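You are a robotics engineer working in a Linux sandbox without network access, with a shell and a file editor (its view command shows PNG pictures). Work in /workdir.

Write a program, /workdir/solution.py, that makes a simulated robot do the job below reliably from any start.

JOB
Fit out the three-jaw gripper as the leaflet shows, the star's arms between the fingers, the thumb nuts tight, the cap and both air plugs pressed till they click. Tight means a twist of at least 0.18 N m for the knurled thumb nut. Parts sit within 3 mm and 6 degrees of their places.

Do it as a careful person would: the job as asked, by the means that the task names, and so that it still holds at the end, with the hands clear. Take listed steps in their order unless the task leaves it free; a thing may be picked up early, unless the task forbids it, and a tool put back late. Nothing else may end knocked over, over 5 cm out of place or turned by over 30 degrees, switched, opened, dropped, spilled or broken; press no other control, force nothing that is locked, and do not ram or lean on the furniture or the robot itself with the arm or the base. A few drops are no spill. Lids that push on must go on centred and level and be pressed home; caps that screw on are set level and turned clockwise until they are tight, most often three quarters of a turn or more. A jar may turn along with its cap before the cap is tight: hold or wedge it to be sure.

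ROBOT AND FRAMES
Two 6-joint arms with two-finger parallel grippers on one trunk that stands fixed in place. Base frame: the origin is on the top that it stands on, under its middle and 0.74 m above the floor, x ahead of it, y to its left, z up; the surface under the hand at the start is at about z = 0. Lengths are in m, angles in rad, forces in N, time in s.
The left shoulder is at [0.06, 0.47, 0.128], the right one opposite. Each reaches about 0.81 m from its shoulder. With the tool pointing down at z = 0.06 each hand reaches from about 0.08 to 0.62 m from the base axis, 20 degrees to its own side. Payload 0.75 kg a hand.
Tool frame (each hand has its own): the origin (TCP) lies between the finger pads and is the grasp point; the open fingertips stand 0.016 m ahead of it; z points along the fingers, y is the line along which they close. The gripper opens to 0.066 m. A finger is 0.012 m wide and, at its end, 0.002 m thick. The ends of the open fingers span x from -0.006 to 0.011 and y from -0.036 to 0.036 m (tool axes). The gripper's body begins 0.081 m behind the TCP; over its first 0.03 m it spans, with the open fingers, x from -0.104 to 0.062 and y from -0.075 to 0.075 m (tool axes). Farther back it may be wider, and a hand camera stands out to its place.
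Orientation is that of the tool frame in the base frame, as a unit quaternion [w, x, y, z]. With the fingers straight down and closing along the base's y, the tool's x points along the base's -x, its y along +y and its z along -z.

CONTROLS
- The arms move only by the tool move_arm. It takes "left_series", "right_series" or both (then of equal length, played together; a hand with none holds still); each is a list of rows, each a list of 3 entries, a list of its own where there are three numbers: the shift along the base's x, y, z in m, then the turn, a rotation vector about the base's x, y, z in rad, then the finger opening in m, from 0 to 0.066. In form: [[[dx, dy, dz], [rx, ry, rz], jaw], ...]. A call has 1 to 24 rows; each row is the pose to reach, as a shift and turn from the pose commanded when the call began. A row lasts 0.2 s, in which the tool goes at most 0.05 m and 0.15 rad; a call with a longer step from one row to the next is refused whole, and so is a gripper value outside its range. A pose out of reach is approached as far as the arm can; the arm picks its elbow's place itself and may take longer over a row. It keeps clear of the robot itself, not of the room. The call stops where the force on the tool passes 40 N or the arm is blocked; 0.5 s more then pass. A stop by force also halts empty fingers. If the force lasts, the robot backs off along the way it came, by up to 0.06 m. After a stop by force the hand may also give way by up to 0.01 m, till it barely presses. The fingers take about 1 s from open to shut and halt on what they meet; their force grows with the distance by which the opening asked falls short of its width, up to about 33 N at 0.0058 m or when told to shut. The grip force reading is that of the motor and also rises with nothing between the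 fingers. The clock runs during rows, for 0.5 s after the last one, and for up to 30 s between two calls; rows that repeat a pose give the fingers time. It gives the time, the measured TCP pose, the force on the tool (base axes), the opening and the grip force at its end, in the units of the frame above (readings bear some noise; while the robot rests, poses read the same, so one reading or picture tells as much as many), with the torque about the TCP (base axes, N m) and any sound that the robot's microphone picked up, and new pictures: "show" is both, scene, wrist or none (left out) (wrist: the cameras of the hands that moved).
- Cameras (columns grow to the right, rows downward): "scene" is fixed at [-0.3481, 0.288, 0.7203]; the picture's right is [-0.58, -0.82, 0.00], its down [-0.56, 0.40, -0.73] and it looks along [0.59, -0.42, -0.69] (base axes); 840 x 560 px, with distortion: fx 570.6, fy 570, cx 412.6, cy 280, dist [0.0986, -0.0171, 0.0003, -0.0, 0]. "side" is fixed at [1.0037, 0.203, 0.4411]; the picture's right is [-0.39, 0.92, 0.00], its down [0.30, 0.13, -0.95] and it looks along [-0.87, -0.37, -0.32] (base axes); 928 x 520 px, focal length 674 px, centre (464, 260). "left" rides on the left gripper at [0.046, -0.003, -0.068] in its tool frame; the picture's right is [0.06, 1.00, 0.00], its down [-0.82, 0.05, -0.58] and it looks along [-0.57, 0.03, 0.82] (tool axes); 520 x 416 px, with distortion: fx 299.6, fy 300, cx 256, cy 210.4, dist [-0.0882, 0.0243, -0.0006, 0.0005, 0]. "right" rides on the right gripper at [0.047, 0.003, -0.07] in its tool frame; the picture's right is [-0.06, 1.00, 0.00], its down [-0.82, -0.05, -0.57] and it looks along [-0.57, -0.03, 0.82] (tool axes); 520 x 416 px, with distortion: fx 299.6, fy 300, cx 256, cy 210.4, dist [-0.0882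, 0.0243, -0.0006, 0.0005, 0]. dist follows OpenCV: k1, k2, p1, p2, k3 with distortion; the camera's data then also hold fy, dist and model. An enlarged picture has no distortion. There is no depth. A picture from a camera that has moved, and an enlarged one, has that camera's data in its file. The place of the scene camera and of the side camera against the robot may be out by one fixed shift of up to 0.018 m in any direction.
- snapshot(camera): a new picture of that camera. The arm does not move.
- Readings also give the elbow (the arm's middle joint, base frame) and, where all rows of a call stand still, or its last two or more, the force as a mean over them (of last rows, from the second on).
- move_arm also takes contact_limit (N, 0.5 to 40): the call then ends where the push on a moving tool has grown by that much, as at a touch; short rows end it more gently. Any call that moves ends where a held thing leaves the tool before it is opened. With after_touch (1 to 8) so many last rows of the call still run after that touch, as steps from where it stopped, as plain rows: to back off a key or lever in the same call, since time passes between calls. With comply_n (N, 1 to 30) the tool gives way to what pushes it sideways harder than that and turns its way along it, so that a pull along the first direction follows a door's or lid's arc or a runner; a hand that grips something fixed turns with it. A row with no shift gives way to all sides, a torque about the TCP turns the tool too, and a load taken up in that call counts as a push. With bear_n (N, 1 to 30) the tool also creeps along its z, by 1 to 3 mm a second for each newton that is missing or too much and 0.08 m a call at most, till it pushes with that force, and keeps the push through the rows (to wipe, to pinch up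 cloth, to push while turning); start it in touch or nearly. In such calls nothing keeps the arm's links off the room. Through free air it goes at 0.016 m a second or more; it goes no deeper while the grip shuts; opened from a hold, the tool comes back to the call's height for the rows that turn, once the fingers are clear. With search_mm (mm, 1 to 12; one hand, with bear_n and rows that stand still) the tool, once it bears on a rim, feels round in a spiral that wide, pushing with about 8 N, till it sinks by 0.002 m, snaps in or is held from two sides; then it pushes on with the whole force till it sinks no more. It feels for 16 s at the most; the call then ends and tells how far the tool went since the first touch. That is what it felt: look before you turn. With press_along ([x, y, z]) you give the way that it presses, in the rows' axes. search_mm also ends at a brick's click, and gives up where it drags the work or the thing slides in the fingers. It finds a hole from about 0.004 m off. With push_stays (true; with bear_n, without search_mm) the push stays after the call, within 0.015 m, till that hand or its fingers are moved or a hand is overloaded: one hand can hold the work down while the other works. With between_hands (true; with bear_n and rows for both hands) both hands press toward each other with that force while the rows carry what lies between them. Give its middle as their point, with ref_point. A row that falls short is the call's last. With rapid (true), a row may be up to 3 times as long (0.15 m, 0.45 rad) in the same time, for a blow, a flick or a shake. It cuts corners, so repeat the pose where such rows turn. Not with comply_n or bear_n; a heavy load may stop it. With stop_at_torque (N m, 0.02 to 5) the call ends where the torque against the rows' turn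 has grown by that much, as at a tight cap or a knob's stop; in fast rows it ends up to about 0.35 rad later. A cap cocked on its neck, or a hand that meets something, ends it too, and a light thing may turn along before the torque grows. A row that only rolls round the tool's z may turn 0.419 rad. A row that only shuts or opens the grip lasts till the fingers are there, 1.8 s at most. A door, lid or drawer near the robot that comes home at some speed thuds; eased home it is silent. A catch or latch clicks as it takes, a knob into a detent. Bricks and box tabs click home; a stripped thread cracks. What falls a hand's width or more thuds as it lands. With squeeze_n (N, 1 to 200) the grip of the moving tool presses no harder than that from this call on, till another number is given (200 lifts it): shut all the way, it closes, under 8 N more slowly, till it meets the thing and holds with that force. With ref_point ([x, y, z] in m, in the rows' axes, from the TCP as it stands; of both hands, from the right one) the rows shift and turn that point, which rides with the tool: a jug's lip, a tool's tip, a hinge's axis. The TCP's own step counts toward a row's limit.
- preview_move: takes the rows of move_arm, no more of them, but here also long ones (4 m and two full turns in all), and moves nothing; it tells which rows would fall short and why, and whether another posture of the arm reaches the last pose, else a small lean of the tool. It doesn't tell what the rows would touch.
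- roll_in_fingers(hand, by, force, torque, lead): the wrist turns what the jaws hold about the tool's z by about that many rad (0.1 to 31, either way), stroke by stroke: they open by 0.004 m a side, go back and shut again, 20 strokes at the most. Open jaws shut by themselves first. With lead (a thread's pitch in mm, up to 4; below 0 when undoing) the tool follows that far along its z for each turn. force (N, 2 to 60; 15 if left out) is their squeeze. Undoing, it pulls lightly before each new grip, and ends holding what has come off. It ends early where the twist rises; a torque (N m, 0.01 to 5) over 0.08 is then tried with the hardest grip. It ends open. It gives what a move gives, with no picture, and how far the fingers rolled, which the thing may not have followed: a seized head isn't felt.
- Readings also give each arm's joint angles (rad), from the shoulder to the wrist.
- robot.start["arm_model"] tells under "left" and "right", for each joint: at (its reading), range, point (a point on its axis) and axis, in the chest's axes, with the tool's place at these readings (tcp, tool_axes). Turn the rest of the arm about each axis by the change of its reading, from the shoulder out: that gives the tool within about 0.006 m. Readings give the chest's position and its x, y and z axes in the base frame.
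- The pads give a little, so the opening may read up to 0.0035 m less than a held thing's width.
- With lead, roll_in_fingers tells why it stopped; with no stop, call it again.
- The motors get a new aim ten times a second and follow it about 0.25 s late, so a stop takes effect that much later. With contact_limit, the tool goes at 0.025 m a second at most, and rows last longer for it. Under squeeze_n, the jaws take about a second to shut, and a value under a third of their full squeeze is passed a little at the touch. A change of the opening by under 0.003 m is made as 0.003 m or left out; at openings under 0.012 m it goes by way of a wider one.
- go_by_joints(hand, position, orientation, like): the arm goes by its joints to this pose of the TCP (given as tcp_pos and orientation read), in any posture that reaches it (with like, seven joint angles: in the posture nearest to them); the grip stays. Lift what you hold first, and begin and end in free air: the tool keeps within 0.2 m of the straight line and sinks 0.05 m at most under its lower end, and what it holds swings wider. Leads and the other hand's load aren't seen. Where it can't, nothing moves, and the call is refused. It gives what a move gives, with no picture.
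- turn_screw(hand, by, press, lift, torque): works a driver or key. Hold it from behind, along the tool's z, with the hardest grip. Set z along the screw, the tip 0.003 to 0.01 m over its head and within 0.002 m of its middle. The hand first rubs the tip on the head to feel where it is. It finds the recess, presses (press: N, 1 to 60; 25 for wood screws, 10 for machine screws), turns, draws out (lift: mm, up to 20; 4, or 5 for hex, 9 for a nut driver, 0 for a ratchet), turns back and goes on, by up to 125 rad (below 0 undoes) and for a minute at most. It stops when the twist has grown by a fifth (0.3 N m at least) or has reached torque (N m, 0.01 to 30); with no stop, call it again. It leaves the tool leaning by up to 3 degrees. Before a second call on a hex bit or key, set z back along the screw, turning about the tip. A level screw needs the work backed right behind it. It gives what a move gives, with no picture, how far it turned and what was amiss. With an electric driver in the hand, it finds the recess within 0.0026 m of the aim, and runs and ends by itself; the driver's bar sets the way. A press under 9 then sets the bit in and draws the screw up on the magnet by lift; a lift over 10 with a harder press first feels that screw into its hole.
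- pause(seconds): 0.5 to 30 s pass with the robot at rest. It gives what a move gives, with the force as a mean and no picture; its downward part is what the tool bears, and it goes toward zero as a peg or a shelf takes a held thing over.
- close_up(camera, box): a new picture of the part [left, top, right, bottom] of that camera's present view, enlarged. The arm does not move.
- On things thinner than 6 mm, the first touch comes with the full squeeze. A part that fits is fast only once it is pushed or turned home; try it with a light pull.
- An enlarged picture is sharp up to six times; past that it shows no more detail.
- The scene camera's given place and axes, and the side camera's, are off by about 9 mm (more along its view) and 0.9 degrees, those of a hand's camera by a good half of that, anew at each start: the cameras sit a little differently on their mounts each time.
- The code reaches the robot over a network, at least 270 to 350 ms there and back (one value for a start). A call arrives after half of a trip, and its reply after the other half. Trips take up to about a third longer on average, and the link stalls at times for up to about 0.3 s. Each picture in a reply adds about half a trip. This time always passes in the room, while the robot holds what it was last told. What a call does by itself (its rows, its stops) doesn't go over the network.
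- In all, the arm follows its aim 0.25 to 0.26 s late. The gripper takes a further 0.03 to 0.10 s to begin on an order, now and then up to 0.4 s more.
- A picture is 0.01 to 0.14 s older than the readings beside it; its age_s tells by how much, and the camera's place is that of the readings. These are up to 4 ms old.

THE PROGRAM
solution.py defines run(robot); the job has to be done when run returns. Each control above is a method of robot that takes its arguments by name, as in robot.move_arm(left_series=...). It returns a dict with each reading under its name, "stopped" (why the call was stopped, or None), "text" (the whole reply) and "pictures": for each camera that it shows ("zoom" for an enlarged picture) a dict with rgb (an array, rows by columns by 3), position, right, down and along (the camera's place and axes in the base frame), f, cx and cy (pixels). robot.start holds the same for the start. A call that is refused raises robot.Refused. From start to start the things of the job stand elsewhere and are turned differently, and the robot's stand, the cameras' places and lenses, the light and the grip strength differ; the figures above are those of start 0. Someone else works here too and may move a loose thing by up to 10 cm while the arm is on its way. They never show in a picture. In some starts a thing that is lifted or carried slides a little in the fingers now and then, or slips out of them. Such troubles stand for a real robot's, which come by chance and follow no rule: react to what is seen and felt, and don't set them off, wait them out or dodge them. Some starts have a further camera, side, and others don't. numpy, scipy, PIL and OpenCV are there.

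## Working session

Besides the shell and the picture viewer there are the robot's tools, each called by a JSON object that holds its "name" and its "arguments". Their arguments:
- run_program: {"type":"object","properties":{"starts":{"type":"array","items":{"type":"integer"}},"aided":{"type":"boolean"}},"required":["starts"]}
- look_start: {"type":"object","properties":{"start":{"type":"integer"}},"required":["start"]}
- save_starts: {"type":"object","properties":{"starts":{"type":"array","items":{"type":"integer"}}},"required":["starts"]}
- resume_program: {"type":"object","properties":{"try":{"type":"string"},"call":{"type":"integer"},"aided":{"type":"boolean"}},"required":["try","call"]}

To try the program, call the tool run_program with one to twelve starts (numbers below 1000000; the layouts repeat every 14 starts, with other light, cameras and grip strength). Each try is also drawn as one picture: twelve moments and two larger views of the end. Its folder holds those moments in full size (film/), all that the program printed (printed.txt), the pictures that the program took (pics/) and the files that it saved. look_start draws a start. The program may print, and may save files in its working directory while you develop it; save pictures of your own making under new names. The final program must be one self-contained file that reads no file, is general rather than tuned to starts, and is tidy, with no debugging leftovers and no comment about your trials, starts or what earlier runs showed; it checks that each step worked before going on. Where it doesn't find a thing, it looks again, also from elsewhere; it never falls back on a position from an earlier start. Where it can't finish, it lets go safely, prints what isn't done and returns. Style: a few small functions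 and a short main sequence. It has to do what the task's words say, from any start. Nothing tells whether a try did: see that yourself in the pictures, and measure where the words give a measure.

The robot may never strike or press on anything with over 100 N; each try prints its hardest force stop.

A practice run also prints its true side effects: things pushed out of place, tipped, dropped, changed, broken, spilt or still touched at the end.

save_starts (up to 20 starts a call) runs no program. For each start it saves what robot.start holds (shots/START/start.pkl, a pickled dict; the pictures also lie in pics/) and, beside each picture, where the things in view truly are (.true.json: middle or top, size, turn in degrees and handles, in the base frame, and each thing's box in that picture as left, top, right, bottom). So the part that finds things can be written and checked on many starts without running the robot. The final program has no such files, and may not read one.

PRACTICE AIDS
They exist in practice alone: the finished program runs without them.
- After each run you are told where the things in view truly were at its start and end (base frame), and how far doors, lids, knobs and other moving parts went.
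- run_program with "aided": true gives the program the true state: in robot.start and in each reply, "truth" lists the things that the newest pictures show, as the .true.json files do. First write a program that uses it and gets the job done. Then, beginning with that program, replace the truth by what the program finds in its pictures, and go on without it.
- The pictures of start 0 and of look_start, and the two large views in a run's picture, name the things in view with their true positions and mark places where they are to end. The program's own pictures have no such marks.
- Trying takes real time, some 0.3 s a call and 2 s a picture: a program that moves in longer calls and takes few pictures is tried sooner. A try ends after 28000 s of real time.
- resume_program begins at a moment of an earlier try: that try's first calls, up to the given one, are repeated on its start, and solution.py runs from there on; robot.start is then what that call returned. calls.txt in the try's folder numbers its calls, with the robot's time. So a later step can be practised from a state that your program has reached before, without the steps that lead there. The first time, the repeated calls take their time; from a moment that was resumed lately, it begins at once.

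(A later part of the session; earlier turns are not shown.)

```bash
cd /workdir && ls dev dev/src && cat dev/src/00_geometry.py dev/src/10_models.py dev/src/20_vision.py
```

```text
dev:
ba.py
build.sh
chuckfit.py
e1.py
e2.py
e3.py
e4.py
e5.py
grid.py
hooks.py
kin.py
lib0.py
mont.py
refine.py
src
t1.py
t2.py
t3.py
t4.py
t5.py
t6.py
vis0.py

dev/src:
00_geometry.py
10_models.py
20_vision.py
30_arm.py
40_calib.py
"""Fits out the three-jaw gripper (here called the chuck, to tell it from the robot's hands).

Lengths are in mm. The world frame is the chuck's: its origin is on the table under the post, and
x points at the air ports. Things are found by fitting models of their edges to the hand cameras'
pictures, and each arm learns the error of its readings by looking at the chuck.
"""
import cv2
import numpy as np
from numpy.linalg import inv, norm
from scipy.optimize import least_squares
from scipy.spatial import ConvexHull
from scipy.spatial.transform import Rotation


class Failed(Exception):
    """A step did not work."""


# ---------------------------------------------------------------- poses and shapes

def pose(at=(0, 0, 0), turn=(0, 0, 0)):
    """The 4 x 4 pose with this place and rotation vector."""
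    T = np.eye(4)
    T[:3, :3], T[:3, 3] = cv2.Rodrigues(np.array(turn, float))[0], at
    return T


def placed(at=(0, 0, 0), yaw=0, pitch=0):
    """The pose at a place, turned about z and then about its own y, in degrees."""
    return pose(at, (0, 0, np.radians(yaw))) @ pose(turn=(0, np.radians(pitch), 0))


def framed(at, axes):
    """The pose at a place in m with these three axes."""
    u, _, v = np.linalg.svd(np.transpose(axes))
    T = pose(np.multiply(at, 1000))
    T[:3, :3] = u @ v
    return T


def apply(T, points):
    return np.asarray(points, float) @ T[:3, :3].T + T[:3, 3]


def rotvec(T):
    return Rotation.from_matrix(T[:3, :3]).as_rotvec()


def heading(vector):
    return np.degrees(np.arctan2(vector[1], vector[0]))


def lean(T):
    """How many degrees the z axis of a pose is off the vertical."""
    return np.degrees(np.arccos(np.clip(T[2, 2], -1, 1)))


def line(a, b, n):
    """n samples of a straight edge, each a point and a direction."""
    a, step = np.array(a, float), np.subtract(b, a)
    return np.c_[a + np.outer((np.arange(n) + .5) / n, step), np.tile(step / norm(step), (n, 1))]


def circle(x, y, z, r, n):
    a = np.arange(n) * 2 * np.pi / n
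    return np.c_[x + r * np.cos(a), y + r * np.sin(a), z + 0 * a, -np.sin(a), np.cos(a), 0 * a]


class Solid:
    """A convex body with sampled edges. Without corners it is edges only and hides nothing."""

    def __init__(self, corners=(), edges=(), barrel=None):
        self.edges, self.barrel, self.planes = list(edges), barrel, np.array([[0, 0, 0, 1e3]])
        if len(corners):
            self.planes = np.unique(ConvexHull(corners).equations.round(6), axis=0)

    def outside(self, points):
        """How far each point lies outside each face."""
        return points @ self.planes[:, :3].T + self.planes[:, 3]

    def hides(self, points, eye):
        a, b = self.outside(points) + .08, self.outside(eye) + .08
        t = a / (a - b + 1e-12)
        return np.where(b < a, t, 0).max(1) < np.minimum(np.where(b > a, t, 1).min(1), 1)


def box(x0, x1, y, z0, z1, yaw=0, n=(24, 14, 6)):
    c = apply(placed(yaw=yaw), [(a, b, z) for a in (x0, x1) for b in (-y, y) for z in (z0, z1)])
    return Solid(c, [line(c[i], c[i + k], m) for k, m in zip((4, 2, 1), n)
                     for i in range(8) if not i & k])


def rod(r, z0, z1, out=0, yaw=0, n=48):
    x, y, _ = apply(placed(yaw=yaw), (out, 0, 0))
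    corners = np.concatenate([circle(x, y, z, r, 20)[:, :3] for z in (z0, z1)])
    return Solid(corners, [circle(x, y, z, r, n) for z in (z0, z1)], (x, y, r, z0, z1, n // 3))


def ring(r, z, out=0, yaw=0, n=48):
    x, y, _ = apply(placed(yaw=yaw), (out, 0, 0))
    return Solid(edges=[circle(x, y, z, r, n)])


def hidden(model, points, eye):
    return np.any([solid.hides(points, eye) for solid in model], axis=0)


def edges(model, eye):
    """The samples of all edges of a model, with the outlines of its round parts from the eye."""
    found = []
    for solid in model:
        found += solid.edges
        if solid.barrel:
            x, y, r, z0, z1, n = solid.barrel
            away = eye[:2] - (x, y)
            for side in (1, -1):
                a = np.radians(heading(away)) + side * np.arccos(r / max(norm(away), r))
                at = x + r * np.cos(a), y + r * np.sin(a)
                found.append(line((*at, z0), (*at, z1), n))
    return np.concatenate(found)


def seen_edges(model, T, covers=()):
    """The edges that a camera sees of a model at T, behind (model, pose) pairs that may cover it."""
    found = edges(model, inv(T)[:3, 3])
    for cover, at in [(model, T), *covers]:
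        found = found[~hidden(cover, apply(inv(at) @ T, found[:, :3]), inv(at)[:3, 3])]
    return found


# ---------------------------------------------------------------- the things of the job

JAWS, PORTS = (60, 180, 300), (-14.74, 14.74)
STUD, PORT = 69, 78.6
CHUCK = [box(-85, 85, 85, 0, 10, n=(20, 20, 1)), box(50, 89, 34, 44.6, 74.8),
         rod(61.5, 37.6, 81.4, n=120), ring(60.5, 82.4, n=120),
         rod(5, 82.4, 113.8, n=24), rod(3.5, 113.8, 122, n=24)]
for jaw in JAWS:
    CHUCK += [box(26.7, 82.6, 12.35, 68.3, 90, jaw, (36, 20, 6)),
              rod(3, 90, 112, STUD, jaw, 18), rod(2.9, 90, 100.7, 50, jaw, 12),
              ring(3.6, 82.7, 50, jaw + 46, 12), ring(3.6, 82.7, 50, jaw + 74, 12)]
for port in PORTS:
    CHUCK += [ring(8.55, 74.8, PORT, port, 32), ring(3.95, 74.8, PORT, port, 24)]


def fingers(gap):
    """The hand's two fingers in its tool frame, with the edges that its camera sees."""
    both = []
    for side in (1, -1):
        c = np.array([(x, side * (gap / 2 - .1 + y), 16 - back) for back in (0, 25, 70)
                      for x in (8.5 + .173 * back, -1.5 - .356 * back)
                      for y in (.1 * back, 1.6 + .504 * back)])
        both.append(Solid(c, [line(c[0], c[2], 20), line(c[0], c[1], 6),
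                              line(c[2], c[6], 30), line(c[1], c[5], 30)]))
    return both


# ---------------------------------------------------------------- pictures

class Picture:
    """A picture with its camera's data and colour gradients."""

    def __init__(self, data):
        self.rgb, self.size = data["rgb"], np.array(data["rgb"].shape[1::-1])
        self.focal = np.array([data["f"], data.get("fy", data["f"])])
        self.centre = np.array([data["cx"], data["cy"]])
        self.dist = np.array(data.get("dist", np.zeros(5)), float)
        self.read = framed(data["position"], [data["right"], data["down"], data["along"]])
        soft = cv2.GaussianBlur(16 * np.sqrt(self.rgb.astype(np.float32) + 6), (0, 0), .9)
        self.slopes = [cv2.Sobel(soft, -1, dx, 1 - dx, scale=1 / 8) for dx in (1, 0)]
        self.noise = np.median(norm(self.slopes[0], axis=2))

    def project(self, points):
        q = points[..., :2] / np.maximum(points[..., 2:], 1)
        k1, k2, p1, p2, _ = self.dist
        r = (q * q).sum(-1, keepdims=True)
        q = q * (1 + r * (k1 + r * k2) + 2 * (q @ [p2, p1])[..., None]) + r * [p2, p1]
        return q * self.focal + self.centre

    def ray(self, pixel):
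        q = cv2.undistortPoints(((np.array(pixel, float) - self.centre) / self.focal)[None, None],
                                np.eye(3), self.dist)
        return np.append(q, 1)

    def shows(self, pixels):
        return ((pixels > 3) & (pixels < self.size - 4)).all(-1)

    def trace(self, T, samples):
        """The pixels of edge samples, and the edges' normals there."""
        at = self.project(apply(T, samples[:, :3]))
        along = self.project(apply(T, samples[:, :3] + .1 * samples[:, 3:])) - at
        return at, along[:, ::-1] * [1, -1] / (norm(along, axis=1, keepdims=True) + 1e-9)

    def contrast(self, gx, gy, nx, ny):
        """The gradient along a normal, and from 0 to 1 how clearly it is an edge across it."""
        across = norm(gx * nx + gy * ny, axis=-1)
        clear = np.maximum(across - 1.5 * norm(gx * ny - gy * nx, axis=-1) - self.noise, 0)
        return across, clear / (clear + 3 * self.noise + 2)

    def peaks(self, at, normal, reach):
        """The offsets and strengths of the picture's edges along each normal."""
        t = np.arange(-reach - 1, reach + 2.)
        grid = (at[:, None] + t[:, None] * normal[:, None]).astype(np.float32)
        g, strength = self.contrast(*(cv2.remap(s, grid, None, cv2.INTER_LINEAR) for s in self.slopes),
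                                    *normal.T[:, :, None, None])
        a, b, c = g[:, :-2], g[:, 1:-1], g[:, 2:]
        offset = t[1:-1] + np.clip((c - a) / np.maximum(2 * (2 * b - a - c), 1e-6), -1, 1)
        return offset, strength[:, 1:-1] * ((b > a) & (b >= c))


def fit(picture, model, guess, doubt, reach, covers=()):
    """Moves a model from a guessed pose onto the picture's edges, from up to reach mm away.

    Poses are in the camera's frame; doubt is the guess's, in mm and degrees along the model's axes.
    Gives the pose and, from 0 to 1, how well its edges are matched.
    """
    T, prior = guess, np.diag(np.r_[doubt[:3], np.radians(doubt[3:])] ** -2.)
    for spread in np.geomspace(max(reach * picture.focal[0] / norm(T[:3, 3]) / 2, 1.5), .7, 6):
        samples = seen_edges(model, T, covers)
        samples = samples[picture.shows(picture.trace(T, samples)[0])]
        if len(samples) < 12:
            return guess, 0.
        at, normal = picture.trace(T, samples)
        offset, strength = picture.peaks(at, normal, int(2.5 * spread + 2))

        def shift(moved):
            return ((picture.project(apply(moved, samples[:, :3])) - at) * normal).sum(1)

        for _ in range(4):
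            now = shift(T)
            J = np.stack([(shift(T @ pose(d[:3], d[3:])) - now) / 1e-4 for d in np.eye(6) * 1e-4], 1)
            miss = offset - now[:, None]
            pull = strength * np.exp(-.5 * (miss / spread) ** 2)
            weight = 1 / (pull.sum(1) + .25) / (4 * spread ** 2)
            strayed = inv(guess) @ T
            d = np.linalg.solve(J.T * (weight * pull.sum(1)) @ J + prior,
                                J.T @ (weight * (pull * miss).sum(1))
                                - prior @ np.r_[strayed[:3, 3], rotvec(strayed)])
            T = T @ pose(d[:3], d[3:])
    return T, (strength * (abs(miss) < 1.2)).max(1).mean()


def search(picture, model, guesses, shifts, blur, keep=4):
    """The best of the guessed poses, each moved by its best shift (camera's axes), by edge match."""
    width = max(blur * picture.focal[0] / norm(guesses[0][:3, 3]), 1.5)
    disc = cv2.getStructuringElement(cv2.MORPH_ELLIPSE, (2 * int(width) + 1,) * 2)
    maps = np.array([cv2.GaussianBlur(cv2.dilate(picture.contrast(*picture.slopes, *n)[1], disc),
                                      (0, 0), width / 2)
                     for n in circle(0, 0, 0, 1, 16)[:8, :2].tolist()])
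    maps -= .5 * maps.mean(0)
    found = []
    for T in guesses:
        samples = seen_edges(model, T)
        samples = samples[::len(samples) // 200 + 1]
        way = np.rint(heading(picture.trace(T, samples)[1].T) / 22.5).astype(int) % 8
        at = picture.project(apply(T, samples[:, :3]) + shifts[:, None])
        shown = picture.shows(at)
        at = np.rint(at * shown[..., None]).astype(int)
        match = (maps[way, at[..., 1], at[..., 0]] * shown).mean(1)
        found.append((match.max(), pose(shifts[match.argmax()]) @ T))
    return [T for _, T in sorted(found, key=lambda one: -one[0])[:keep]]


def grid(T, span, step):
    """Shifts that cover a square in the xy plane of a pose."""
    side = np.arange(-span, span + 1e-6, step)
    return np.array([(x, y, 0) for x in side for y in side]) @ T[:3, :3].T


def best(fits):
    return max(fits, key=lambda one: one[1])
```

```bash
cd /workdir && cat dev/src/30_arm.py dev/src/40_calib.py dev/hooks.py dev/e5.py dev/build.sh dev/mont.py
```

```text
# ---------------------------------------------------------------- arms

JOINTS = [0, 1, 3, 4, 5, 6]
OPEN, TRAVEL, TRUNK = 66, 185, 150      # widest opening, height for travel, berth given to the trunk


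def down(at, yaw, pitch=0):
    """The pose of a tool that points down, with its camera looking along the heading yaw."""
    return placed(at, yaw, 180 + pitch)


class Arm:
    """One arm, with what it has learnt about the errors of its readings."""

    def __init__(self, robot, side):
        self.robot, self.side, self.reply = robot, side, robot.start
        model, chest = robot.start["arm_model"][side], np.array(robot.start["chest position"])
        self.pivots = (np.array(model["point"])[JOINTS] + chest) * 1000
        self.axes, self.rest, self.limits = (np.array(model[k])[JOINTS] for k in ("axis", "at", "range"))
        self.rest_tool = framed(model["tcp"] + chest, model["tool_axes"])
        self.wide = Picture(robot.start["pictures"][side])
        self.eye = self.read_eye = inv(self.read) @ self.wide.read      # the camera in the tool frame
        self.base = self.mean_base = np.eye(4)                          # the base in the world frame
        self.offsets, self.jaw = np.zeros(6), OPEN
        self.held = None                                                # (part, pose in the tool frame)

    def reading(self, name):
        return np.array(self.reply[f"{self.side}_{name}"])

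    @property
    def read(self):
        """The tool's pose in the base frame, as read."""
        turn = Rotation.from_quat(np.roll(self.reading("orientation"), -1)).as_rotvec()
        return pose(self.reading("tcp_pos") * 1000, turn)

    @property
    def joints(self):
        return self.reading("joint angles")[JOINTS]

    @property
    def gap(self):
        return self.reading("finger_gap") * 1000

    @property
    def tool(self):
        """The tool's true pose in the world."""
        return self.base @ self.error(self.joints, self.offsets) @ self.read

    @property
    def camera(self):
        return self.tool @ self.eye

    @property
    def shoulder(self):
        return apply(self.base, self.pivots[1])

    def forward(self, joints):
        """The tool's pose in the base frame at these joint angles, and its Jacobian."""
        T, pivots, axes = np.eye(4), [], []
        for pivot, axis, angle in zip(self.pivots, self.axes, joints - self.rest):
            pivots.append(apply(T, pivot))
            axes.append(T[:3, :3] @ axis)
            T = T @ pose(pivot, axis * angle) @ pose(-pivot)
        T = T @ self.rest_tool
        return T, np.c_[np.cross(axes, T[:3, 3] - pivots), axes].T

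    def error(self, joints, offsets):
        return self.forward(joints + offsets)[0] @ inv(self.forward(joints)[0])

    def solve(self, goal):
        """The joint readings that bring the tool to a pose in the world, or None if none do well."""
        goal, joints = inv(self.base) @ goal, self.rest.copy()
        joints[5] -= np.radians(heading((inv(goal) @ self.rest_tool)[:, 0])) * np.sign(self.axes[5, 2]) * -1
        for _ in range(40):
            T, J = self.forward(joints)
            step = np.linalg.solve(J, np.r_[goal[:3, 3] - T[:3, 3], rotvec(goal @ inv(T))])
            joints += step / max(1, abs(step).max() / .3)
            if abs(step).max() < 1e-5:
                joints = (joints - self.offsets + np.pi) % (2 * np.pi) - np.pi
                room = np.minimum(joints - self.limits[:, 0], self.limits[:, 1] - joints)
                return joints if (room > (.1, .1, .3, 1.8, .03, .15)).all() else None
        return None

    def call(self, control, **arguments):
        reply = getattr(self.robot, control)(**arguments)
        self.reply = {**self.reply, **reply}
        return reply

    def rows(self, poses, origin):
        return [[((T[:3, 3] - origin[:3, 3]) / 1000).tolist(), rotvec(T @ inv(origin)).tolist(),
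                 self.jaw / 1000] for T in poses]

    def follow(self, poses, **options):
        """Moves through poses of the readings, a row each. Tells why it stopped, if it did."""
        origin = self.read
        for first in range(0, len(poses), 20):
            some = poses[first:first + 20]
            series = {f"{self.side}_series": self.rows(some, origin)}
            stopped, origin = self.call("move_arm", **series, **options)["stopped"], some[-1]
            if stopped:
                return stopped
        return None

    def path(self, goals, step):
        """Poses of the readings along straight lines through goals in the world."""
        poses, joints = [self.read], self.joints
        for goal in goals:
            last, aim = poses[-1], self.solve(goal)
            if aim is None:
                raise Failed(f"the {self.side} arm cannot reach {goal[:3, 3].round()}")
            end = self.forward(aim)[0][:3, 3]
            n = int(max(norm(end - last[:3, 3]) / step, abs(aim - joints).sum() / .14)) + 1
            for t in np.arange(1, n + 1) / n:
                poses.append(self.forward(joints + t * (aim - joints))[0])
                poses[-1][:3, 3] = last[:3, 3] + t * (end - last[:3, 3])
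            joints = aim
        return poses[1:]

    def move(self, *goals, step=35, **options):
        return self.follow(self.path(goals, step), **options)

    def travel(self, goal):
        """Goes to a pose from above, high enough for the chuck and well round the trunk."""
        trunk, start = self.base[:2, 3], self.tool
        ends = []
        for T in (start, goal):
            high = pose((0, 0, max(TRAVEL - T[2, 3], 0))) @ T
            away = T[:2, 3] - trunk
            ends += [high, pose((*away * max(TRUNK / norm(away) - 1, 0), 0)) @ high]
        middle = (ends[1][:3, 3] + ends[3][:3, 3]) / 2
        away = middle[:2] - trunk
        bulge = pose((*away * max(TRUNK / norm(away) - 1, 0), 0))
        halfway = self.base @ self.forward(sum(map(self.solve_near, ends[1::2])) / 2 + self.offsets)[0]
        halfway[:3, 3] = apply(bulge, middle)
        stops = [T for T in (ends[0], ends[1], halfway, ends[3], ends[2]) if self.solve(T) is not None]
        stopped = self.move(*stops, goal)
        if stopped:
            raise Failed(f"the {self.side} arm was stopped: {stopped}")

    def solve_near(self, T):
        joints = self.solve(T)
        return self.joints if joints is None else joints

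    def grip(self, opening, **options):
        self.jaw = opening
        self.follow([self.read], **options)

    def look(self, at=None, span=None):
        """A picture from the hand: the whole view, or enlarged to span mm round a point in the world."""
        if at is None:
            self.wide = Picture(self.call("snapshot", camera=self.side)["pictures"][self.side])
            return self.wide
        at = apply(inv(self.camera), at)
        half = np.clip(span * self.wide.focal[0] / at[2] / self.wide.size[0], .17, 1) * self.wide.size / 2
        middle = np.clip(self.wide.project(at), half, self.wide.size - half)
        window = np.r_[middle - half, middle + half].astype(int).tolist()
        return Picture(self.call("close_up", camera=self.side, box=window)["pictures"]["zoom"])

    def covers(self):
        """What rides with the hand and may hide things, in the camera's frame."""
        riding = [(fingers(self.gap - 1), np.eye(4))] + [(part.model, T) for part, T in filter(None, [self.held])]
        return [(model, inv(self.eye) @ T) for model, T in riding]

    def outward(self, at):
        """The heading from the shoulder to a point."""
        return heading(np.subtract(at[:2], self.shoulder[:2]))

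    def around(self, swing, out, height, pitch=0):
        """A pose of the tool, swing degrees from straight ahead toward the other arm."""
        yaw = -swing * np.sign(self.pivots[1, 1])
        return self.base @ placed((*self.pivots[1, :2], 0), yaw) @ down((out, 0, height), 0, pitch)

    def park(self):
        self.travel(self.around(25, 230, 230))


# ---------------------------------------------------------------- calibration

def find_fingertips(arm):
    """Sets the camera's place on the tool by where it sees the open fingers."""
    picture, model = arm.look(apply(arm.tool, (3, 0, 16)), 100), fingers(arm.gap)
    guesses = [inv(arm.read_eye) @ pose((0, 0, z)) for z in range(-9, 10, 3)]
    T, match = best(fit(picture, model, T, (6, 6, 6, .15, .15, .15), 2)
                    for T in search(picture, model, guesses, grid(guesses[0], 14, 1), .8))
    if match > .55:
        arm.eye = inv(T)
    return match > .55


def find_chuck(arm, span, yaws):
    """The chuck's pose in the camera's frame from a rough idea of it, or None."""
    picture, guess = arm.look(), inv(arm.camera)
    found = search(picture, CHUCK, [guess @ placed(yaw=yaw) for yaw in yaws], grid(guess, span, 4), 2.5)
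    T, _ = best(fit(picture, CHUCK, T, (30, 30, 15, 5, 5, 5), 10, arm.covers()) for T in found)
    T, match = fit(picture, CHUCK, T, (30, 30, 15, 5, 5, 5), 3, arm.covers())
    return (T, picture) if match > .45 else None


def adjust(arm, sightings, eye):
    """Fits the base's place, the joints' offsets and the camera's mount to sightings of the chuck."""
    def unpack(x):
        base = pose(x[:3], (0, 0, x[3]))
        return base, np.r_[0, x[4:9]], pose(np.add(x[9:12], (0, 0, 16)), x[12:]) @ pose((0, 0, -16)) @ eye

    def misses(x):
        base, offsets, mount = unpack(x)
        found = [[x[2] / 5], x[4:9] / (.015, .015, .06, .06, .03), x[9:12] / .4, x[12:] / .008]
        for joints, read, chuck in sightings:
            T = base @ arm.error(joints, offsets) @ read @ mount @ chuck
            found += [(apply(T, (0, 0, 90)) - (0, 0, 90)) / .25, rotvec(T) / .003]
        return np.concatenate(found)

    joints, read, chuck = sightings[0]
    rough = inv(read @ eye @ chuck)
    start = np.r_[rough[:2, 3], 0, np.radians(heading(rough[:, 0])), np.zeros(11)]
    result = least_squares(misses, start, x_scale="jac", loss="soft_l1", f_scale=2)
    arm.base, arm.offsets, arm.eye = unpack(result.x)
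    arm.mean_base = arm.base
    return result


def calibrate(arm, other):
    """Finds the chuck and learns the arm's errors from views of it in several postures."""
    for swing in (25, 45, 5):
        arm.travel(arm.around(swing, 230, 200, 15))
        if find_fingertips(arm):
            break
    else:
        raise Failed(f"the {arm.side} camera does not show the fingertips")
    eye, sightings = arm.eye, []
    for swing, out in ((75, 370), (65, 420), (85, 300), (55, 370)):
        arm.base = arm.mean_base = pose((-150, 0, 0)) if other is None else other.base
        arm.travel(arm.around(swing, out, 280, 10))
        seen = find_chuck(arm, *((160, range(-180, 180, 6)) if other is None else (60, (-6, 0, 6))))
        if seen:
            break
    else:
        raise Failed("the chuck was not found")
    for view in ((0, 40, 200, 0), (70, 45, 170, 0), (-50, 50, 190, 0), (0, 130, 210, -25), None):
        if seen:
            sightings.append((arm.joints, seen[1].read @ inv(arm.read_eye), seen[0]))
            arm.result = adjust(arm, sightings, eye)
        if view:
            turn, back, height, pitch = view
            yaw = arm.outward((0, 0)) + turn * np.sign(arm.pivots[1, 1])
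            arm.travel(placed((20, 0, 0), yaw) @ down((-back + 30, 0, height), 0, pitch))
            seen = find_chuck(arm, 16, (-3, 0, 3))
    if len(sightings) < 4:
        raise Failed(f"the {arm.side} arm could not be calibrated")



# ======== dev hooks
import pickle as _pk, time as _tm, traceback as _tb
np.set_printoptions(precision=2, suppress=True, linewidth=220)
_O = open('out.txt', 'w'); _N = [0, 0]
def out(*a): print(_N[0], *a, file=_O, flush=True)
_call0 = Arm.call
def _call(self, control, **k):
    r = _call0(self, control, **k); _N[0] += 1
    for c, p in r.get('pictures', {}).items():
        _N[1] += 1
        try: tool = self.tool
        except Exception: tool = None
        _pk.dump(dict(pic=p, side=self.side, tool=tool, eye=self.eye, gap=self.gap, base=self.base, held=None if self.held is None else (self.held[0].name, self.held[1]), truth=r.get('truth')), open(f'p{_N[0]:04d}.pkl', 'wb'))
    if control not in ('snapshot', 'close_up', 'preview_move'):
        extra = [l for l in r['text'].split('\n') if not l.startswith(('left_', 'right_', 'chest', 'time', 'left joints', 'right joints'))]
        T = self.tool
        out('   .', self.side[0], control[:4], {a: b for a, b in k.items() if 'series' not in a and a != 'hand'} or '', 't%.0f' % r['time'], T[:3, 3].round(1), 'tilt', np.degrees(T[:2, 2]).round(1), 'F', self.reading('contact_force'), 'gap %.1f' % self.gap, 'g%.0f' % self.reading('grasp_force'), r['stopped'] or '', ' | '.join(extra))
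    return r
Arm.call = _call
_fit0 = fit
def fit(picture, model, guess, doubt, reach, covers=()):
    T, m = _fit0(picture, model, guess, doubt, reach, covers)
    _pk.dump((_N[0], next((n for n, p in globals().get('PARTS', {}).items() if p.model is model), 'chuck' if model is CHUCK else 'other'), guess, T, m), _F); _F.flush()
    return T, m
_F = open('fits.pkl', 'wb')
def run(robot):
    L, R = Arm(robot, 'left'), Arm(robot, 'right')
    truth = {}
    for t in robot.start['truth']: truth.setdefault(t['name'].split()[-1], []).append(np.array(t['centre']) * 1e3)
    R.park()
    for arm, other in ((L, None), (R, L)):
        calibrate(arm, other)
        out('CAL', arm.side, inv(arm.base)[:3, 3], 'offs', np.degrees(arm.offsets), 'mount', arm.result.x[9:12], np.degrees(arm.result.x[12:]), 'res', arm.result.fun[12:].round(1))
        for swing in (95, 65, 35):
            arm.travel(arm.around(swing, 190, 310)); arm.look(); out('SURVEY')
        for name in (('nut', 'cap', 'plug', 'spring') if arm is L else ('finger', 'star')):
            P = apply(arm.base, truth[name][0])
            for yaw, pitch, d in ((0, 0, 65), (40, -30, 45)):
                T = down(P, arm.outward(P) + yaw, pitch) @ pose((0, 0, -d))
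                if arm.solve(T) is None or norm(truth[name][0][:2]) < 170: continue
                arm.travel(pose((0, 0, 15)) @ T) if yaw == 0 else None
                arm.move(T, step=15); arm.look(P, 110 if name == 'star' else 80); out('PART', name, P)
        arm.park()
    _pk.dump([(a.base, a.offsets, a.eye) for a in (L, R)], open('cal.pkl', 'wb'))
#!/bin/bash
# build.sh [experiment.py] ; build.sh final
cd /workdir
if [ "$1" = final ]; then cat dev/src/*.py > solution.py; else cat dev/src/*.py dev/hooks.py $1 > solution.py; fi
python3 -c "import ast;ast.parse(open('solution.py').read())"
import sys,pickle,cv2,numpy as np,os
def load(f):
    if f.endswith('.pkl'): return pickle.load(open(f,'rb'))['pic']['rgb'][:,:,::-1].copy()
    return cv2.imread(f)
def mont(ims,cols,w,out='tmp/a.png',names=None):
    h=max(int(i.shape[0]*w/i.shape[1]) for i in ims); h=min(h,int(w*1.2))
    T=[]
    for k,i in enumerate(ims):
        s=min(w/i.shape[1],h/i.shape[0]); j=cv2.resize(i,None,fx=s,fy=s,interpolation=cv2.INTER_AREA if s<1 else cv2.INTER_CUBIC)[:h,:w]
        t=np.zeros((h,w,3),np.uint8); t[:j.shape[0],:j.shape[1]]=j
        if names: cv2.putText(t,names[k],(3,14),0,0.45,(0,0,0),3); cv2.putText(t,names[k],(3,14),0,0.45,(0,255,255),1)
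        T.append(t)
    while len(T)%cols: T.append(np.zeros_like(T[0]))
    cv2.imwrite(out,np.vstack([np.hstack(T[i:i+cols]) for i in range(0,len(T),cols)]))
if __name__=='__main__':
    cols,w=int(sys.argv[1]),int(sys.argv[2]); fs=sys.argv[3:]
    ims=[load(f) for f in fs]
    mont(ims,cols,w,names=[os.path.basename(f)[:-4] for f in fs])
```

{"name": "run_program", "arguments": {"starts": [4,13,3,0], "aided": true}}

```text
start 4: the program crashed; ended at 28 s after 12 calls; force stops 0; side effects: none; picture: runs/007_start4/film.png
truly, at the start (base frame, m): green spring middle [0.327, 0.326, 0.013], turned -147.0 degrees; pusher star middle [0.101, -0.13, 0.006], turned 66.0 degrees; gripper finger middle [0.278, -0.057, 0.015], turned -160.0 degrees; gripper finger middle [0.221, -0.121, 0.015], turned 54.0 degrees; gripper finger middle [0.273, -0.265, 0.015], turned -169.0 degrees; red cap middle [0.306, 0.23, 0.019], turned -170.0 degrees; knurled thumb nut middle [0.261, 0.166, 0.027], turned -170.0 degrees; knurled thumb nut middle [0.251, 0.22, 0.027], turned -170.0 degrees; knurled thumb nut middle [0.242, 0.275, 0.027], turned -170.0 degrees; blue air plug middle [0.018, 0.261, 0.027], turned 166.0 degrees; blue air plug middle [0.03, 0.309, 0.027], turned 166.0 degrees; parts board middle [0.279, 0.225, 0.01], turned 100.0 degrees; plug holder middle [0.024, 0.285, 0.013], turned 76.0 degrees
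truly, at the end (base frame, m): green spring middle [0.327, 0.326, 0.013], turned -147.0 degrees; pusher star middle [0.101, -0.13, 0.006], turned 66.0 degrees; gripper finger middle [0.278, -0.057, 0.015], turned -160.0 degrees; gripper finger middle [0.221, -0.121, 0.015], turned 54.0 degrees; gripper finger middle [0.273, -0.265, 0.015], turned -169.0 degrees; red cap middle [0.306, 0.23, 0.019], turned -170.0 degrees; knurled thumb nut middle [0.261, 0.166, 0.027], turned -170.0 degrees; knurled thumb nut middle [0.251, 0.22, 0.027], turned -170.0 degrees; knurled thumb nut middle [0.242, 0.275, 0.027], turned -170.0 degrees; blue air plug middle [0.018, 0.261, 0.027], turned 166.0 degrees; blue air plug middle [0.03, 0.309, 0.027], turned 166.0 degrees; parts board middle [0.279, 0.225, 0.01], turned 100.0 degrees; plug holder middle [0.024, 0.285, 0.013], turned 76.0 degrees
solution.py:259: RuntimeWarning: Mean of empty slice.
  match = (maps[way, at[..., 1], at[..., 0]] * shown).mean(1)
  ret = um.true_divide(
Traceback (most recent call last):
  File "solution.py", line 557, in run
    calibrate(arm, other)
    ~~~~~~~~~^^^^^^^^^^^^
  File "solution.py", line 511, in calibrate
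    raise Failed("the chuck was not found")
<run_path>.Failed: the chuck was not found

start 13: the program crashed; ended at 29 s after 12 calls; force stops 0; side effects: none; picture: runs/007_start13/film.png
truly, at the start (base frame, m): green spring middle [0.254, 0.206, 0.009], turned 92.0 degrees; pusher star middle [0.157, -0.19, 0.006], turned 140.0 degrees; gripper finger middle [0.287, -0.145, 0.015], turned 57.0 degrees; gripper finger middle [0.265, -0.213, 0.015], turned 175.0 degrees; gripper finger middle [0.283, -0.269, 0.015], turned -167.0 degrees; red cap middle [0.201, 0.22, 0.019], turned -97.0 degrees; knurled thumb nut middle [0.124, 0.153, 0.027], turned 177.0 degrees; knurled thumb nut middle [0.126, 0.208, 0.027], turned 177.0 degrees; knurled thumb nut middle [0.148, 0.263, 0.027], turned 141.0 degrees; blue air plug middle [0.007, 0.155, 0.027], turned 170.0 degrees; blue air plug middle [0.016, 0.204, 0.027], turned 170.0 degrees; parts board middle [0.154, 0.207, 0.01], turned 87.0 degrees
truly, at the end (base frame, m): green spring middle [0.254, 0.206, 0.009], turned 92.0 degrees; pusher star middle [0.157, -0.19, 0.006], turned 140.0 degrees; gripper finger middle [0.287, -0.145, 0.015], turned 57.0 degrees; gripper finger middle [0.265, -0.213, 0.015], turned 175.0 degrees; gripper finger middle [0.283, -0.269, 0.015], turned -167.0 degrees; red cap middle [0.201, 0.22, 0.019], turned -97.0 degrees; knurled thumb nut middle [0.124, 0.153, 0.027], turned 177.0 degrees; knurled thumb nut middle [0.126, 0.208, 0.027], turned 177.0 degrees; knurled thumb nut middle [0.148, 0.263, 0.027], turned 141.0 degrees; blue air plug middle [0.007, 0.155, 0.027], turned 170.0 degrees; blue air plug middle [0.016, 0.204, 0.027], turned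 170.0 degrees; parts board middle [0.154, 0.207, 0.01], turned 87.0 degrees; plug holder middle [0.011, 0.18, 0.013], turned 80.0 degrees
solution.py:259: RuntimeWarning: Mean of empty slice.
  match = (maps[way, at[..., 1], at[..., 0]] * shown).mean(1)
  ret = um.true_divide(
Traceback (most recent call last):
  File "solution.py", line 557, in run
    calibrate(arm, other)
    ~~~~~~~~~^^^^^^^^^^^^
  File "solution.py", line 511, in calibrate
    raise Failed("the chuck was not found")
<run_path>.Failed: the chuck was not found

start 3: the program crashed; ended at 35 s after 14 calls; force stops 0; side effects: none; picture: runs/007_start3/film.png
truly, at the start (base frame, m): green spring middle [0.071, 0.285, 0.009], turned -165.0 degrees; pusher star middle [0.013, -0.252, 0.006], turned 123.0 degrees; gripper finger middle [0.056, -0.143, 0.015], turned -176.0 degrees; gripper finger middle [0.186, -0.203, 0.015], turned -167.0 degrees; gripper finger middle [0.196, -0.33, 0.015], turned -162.0 degrees; red cap middle [0.299, 0.15, 0.019], turned -171.0 degrees; knurled thumb nut middle [0.256, 0.114, 0.027], turned 174.0 degrees; knurled thumb nut middle [0.262, 0.169, 0.027], turned 174.0 degrees; knurled thumb nut middle [0.269, 0.224, 0.027], turned 174.0 degrees; blue air plug middle [0.166, 0.234, 0.027], turned -157.0 degrees; blue air plug middle [0.147, 0.28, 0.027], turned -157.0 degrees; parts board middle [0.29, 0.166, 0.01], turned 84.0 degrees; plug holder middle [0.157, 0.257, 0.013], turned 113.0 degrees
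truly, at the end (base frame, m): green spring middle [0.071, 0.285, 0.009], turned -165.0 degrees; pusher star middle [0.013, -0.252, 0.006], turned 123.0 degrees; gripper finger middle [0.056, -0.143, 0.015], turned -176.0 degrees; gripper finger middle [0.186, -0.203, 0.015], turned -167.0 degrees; gripper finger middle [0.196, -0.33, 0.015], turned -162.0 degrees; red cap middle [0.299, 0.15, 0.019], turned -171.0 degrees; knurled thumb nut middle [0.256, 0.114, 0.027], turned 174.0 degrees; knurled thumb nut middle [0.262, 0.169, 0.027], turned 174.0 degrees; knurled thumb nut middle [0.269, 0.224, 0.027], turned 174.0 degrees; blue air plug middle [0.166, 0.234, 0.027], turned -157.0 degrees; blue air plug middle [0.147, 0.28, 0.027], turned -157.0 degrees; parts board middle [0.29, 0.166, 0.01], turned 84.0 degrees; plug holder middle [0.157, 0.257, 0.013], turned 113.0 degrees
solution.py:259: RuntimeWarning: Mean of empty slice.
  match = (maps[way, at[..., 1], at[..., 0]] * shown).mean(1)
  ret = um.true_divide(
Traceback (most recent call last):
  File "solution.py", line 557, in run
    calibrate(arm, other)
    ~~~~~~~~~^^^^^^^^^^^^
  File "solution.py", line 511, in calibrate
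    raise Failed("the chuck was not found")
<run_path>.Failed: the chuck was not found

start 0: the program crashed; ended at 36 s after 14 calls; force stops 0; side effects: none; picture: runs/007_start0/film.png
truly, at the start (base frame, m): green spring middle [0.323, -0.043, 0.009], turned 29.0 degrees; pusher star middle [-0.08, -0.138, 0.006], turned 93.0 degrees; gripper finger middle [0.239, -0.225, 0.015], turned 115.0 degrees; gripper finger middle [0.067, -0.192, 0.015], turned 172.0 degrees; gripper finger middle [0.015, -0.294, 0.015], turned 179.0 degrees; red cap middle [0.405, 0.039, 0.019], turned 114.0 degrees; knurled thumb nut middle [0.332, 0.067, 0.027], turned 114.0 degrees; knurled thumb nut middle [0.382, 0.09, 0.027], turned 114.0 degrees; knurled thumb nut middle [0.432, 0.113, 0.027], turned 114.0 degrees; blue air plug middle [0.095, 0.187, 0.027], turned 136.0 degrees; blue air plug middle [0.129, 0.223, 0.027], turned 136.0 degrees; parts board middle [0.394, 0.065, 0.01], turned 24.0 degrees; plug holder middle [0.112, 0.205, 0.013], turned 46.0 degrees; leaflet middle [-0.122, 0.173, 0.133], turned 44.0 degrees
truly, at the end (base frame, m): green spring middle [0.323, -0.043, 0.009], turned 29.0 degrees; pusher star middle [-0.08, -0.138, 0.006], turned 93.0 degrees; gripper finger middle [0.239, -0.225, 0.015], turned 115.0 degrees; gripper finger middle [0.067, -0.192, 0.015], turned 172.0 degrees; gripper finger middle [0.015, -0.294, 0.015], turned 179.0 degrees; red cap middle [0.405, 0.039, 0.019], turned 114.0 degrees; knurled thumb nut middle [0.332, 0.067, 0.027], turned 114.0 degrees; knurled thumb nut middle [0.382, 0.09, 0.027], turned 114.0 degrees; knurled thumb nut middle [0.432, 0.113, 0.027], turned 114.0 degrees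; blue air plug middle [0.095, 0.187, 0.027], turned 136.0 degrees; blue air plug middle [0.129, 0.223, 0.027], turned 136.0 degrees; plug holder middle [0.112, 0.205, 0.013], turned 46.0 degrees; parts board middle [0.394, 0.065, 0.01], turned 24.0 degrees; leaflet middle [-0.122, 0.173, 0.133], turned 44.0 degrees
solution.py:259: RuntimeWarning: Mean of empty slice.
  match = (maps[way, at[..., 1], at[..., 0]] * shown).mean(1)
  ret = um.true_divide(
Traceback (most recent call last):
  File "solution.py", line 557, in run
    calibrate(arm, other)
    ~~~~~~~~~^^^^^^^^^^^^
  File "solution.py", line 511, in calibrate
    raise Failed("the chuck was not found")
<run_path>.Failed: the chuck was not found
```

View /workdir/start0/pics/000_scene.png

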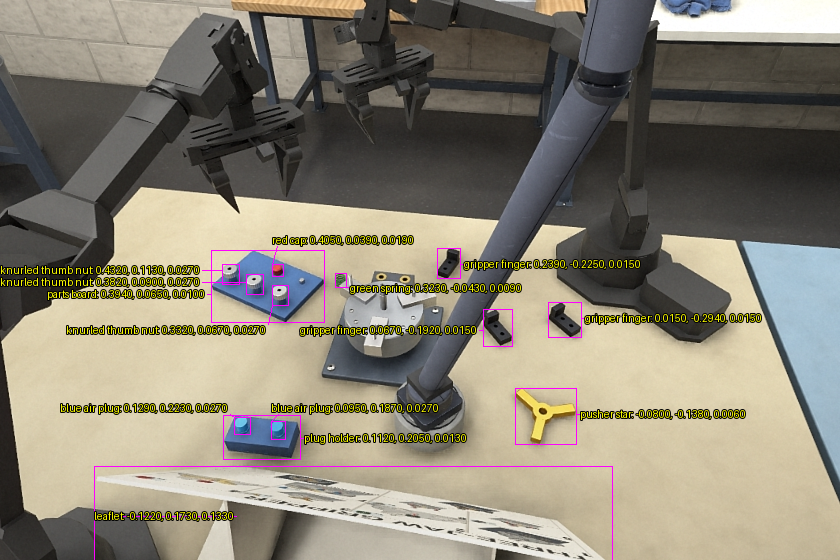

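```bash
cd /workdir && sed -i 's/return np.where(b < a, t, 0).max(1)/return np.where(b <= a, t, 0).max(1)/' dev/src/00_geometry.py && dev/build.sh dev/e5.py && cat runs/007_start4/out.txt && ls runs/007_start4 && python3 dev/mont.py 3 500 runs/007_start4/p*.pkl
```

```text
1    . r move  t4 [ 269.6 -374.5  229.2] tilt [-0.3 -0.2] F [6.1 1.6 5.1] gap 66.1 g0  
2    . l move  t7 [271.1 372.5 199.7] tilt [-14.1   6.2] F [ 8.2 -4.4  3.1] gap 66.1 g0  
4    . l move  t13 [  8.1 127.1 277. ] tilt [-2.7  8.9] F [-2.2  9.8 -7.5] gap 66.1 g0  
5    . l move  t14 [  2.7 114.3 280.8] tilt [-2.4  8.9] F [-2.  11.7 -6.4] gap 66.1 g0  
7    . l move  t18 [ 84.6  88.8 278.8] tilt [-4.1  9. ] F [-6.6 15.  -9.9] gap 66.1 g0  
9    . l move  t23 [-59.7 165.9 276.8] tilt [-1.  11.1] F [  2.3 -10.2   5.8] gap 66.1 g0  
11    . l move  t27 [118.1 170.8 283.3] tilt [-4.9  7.1] F [-7.5  8.8 -8.6] gap 66.1 g0  
calls.txt
film
film.png
fits.pkl
out.txt
p0003.pkl
p0006.pkl
p0008.pkl
p0010.pkl
p0012.pkl
pics
printed.txt
solution.py
```

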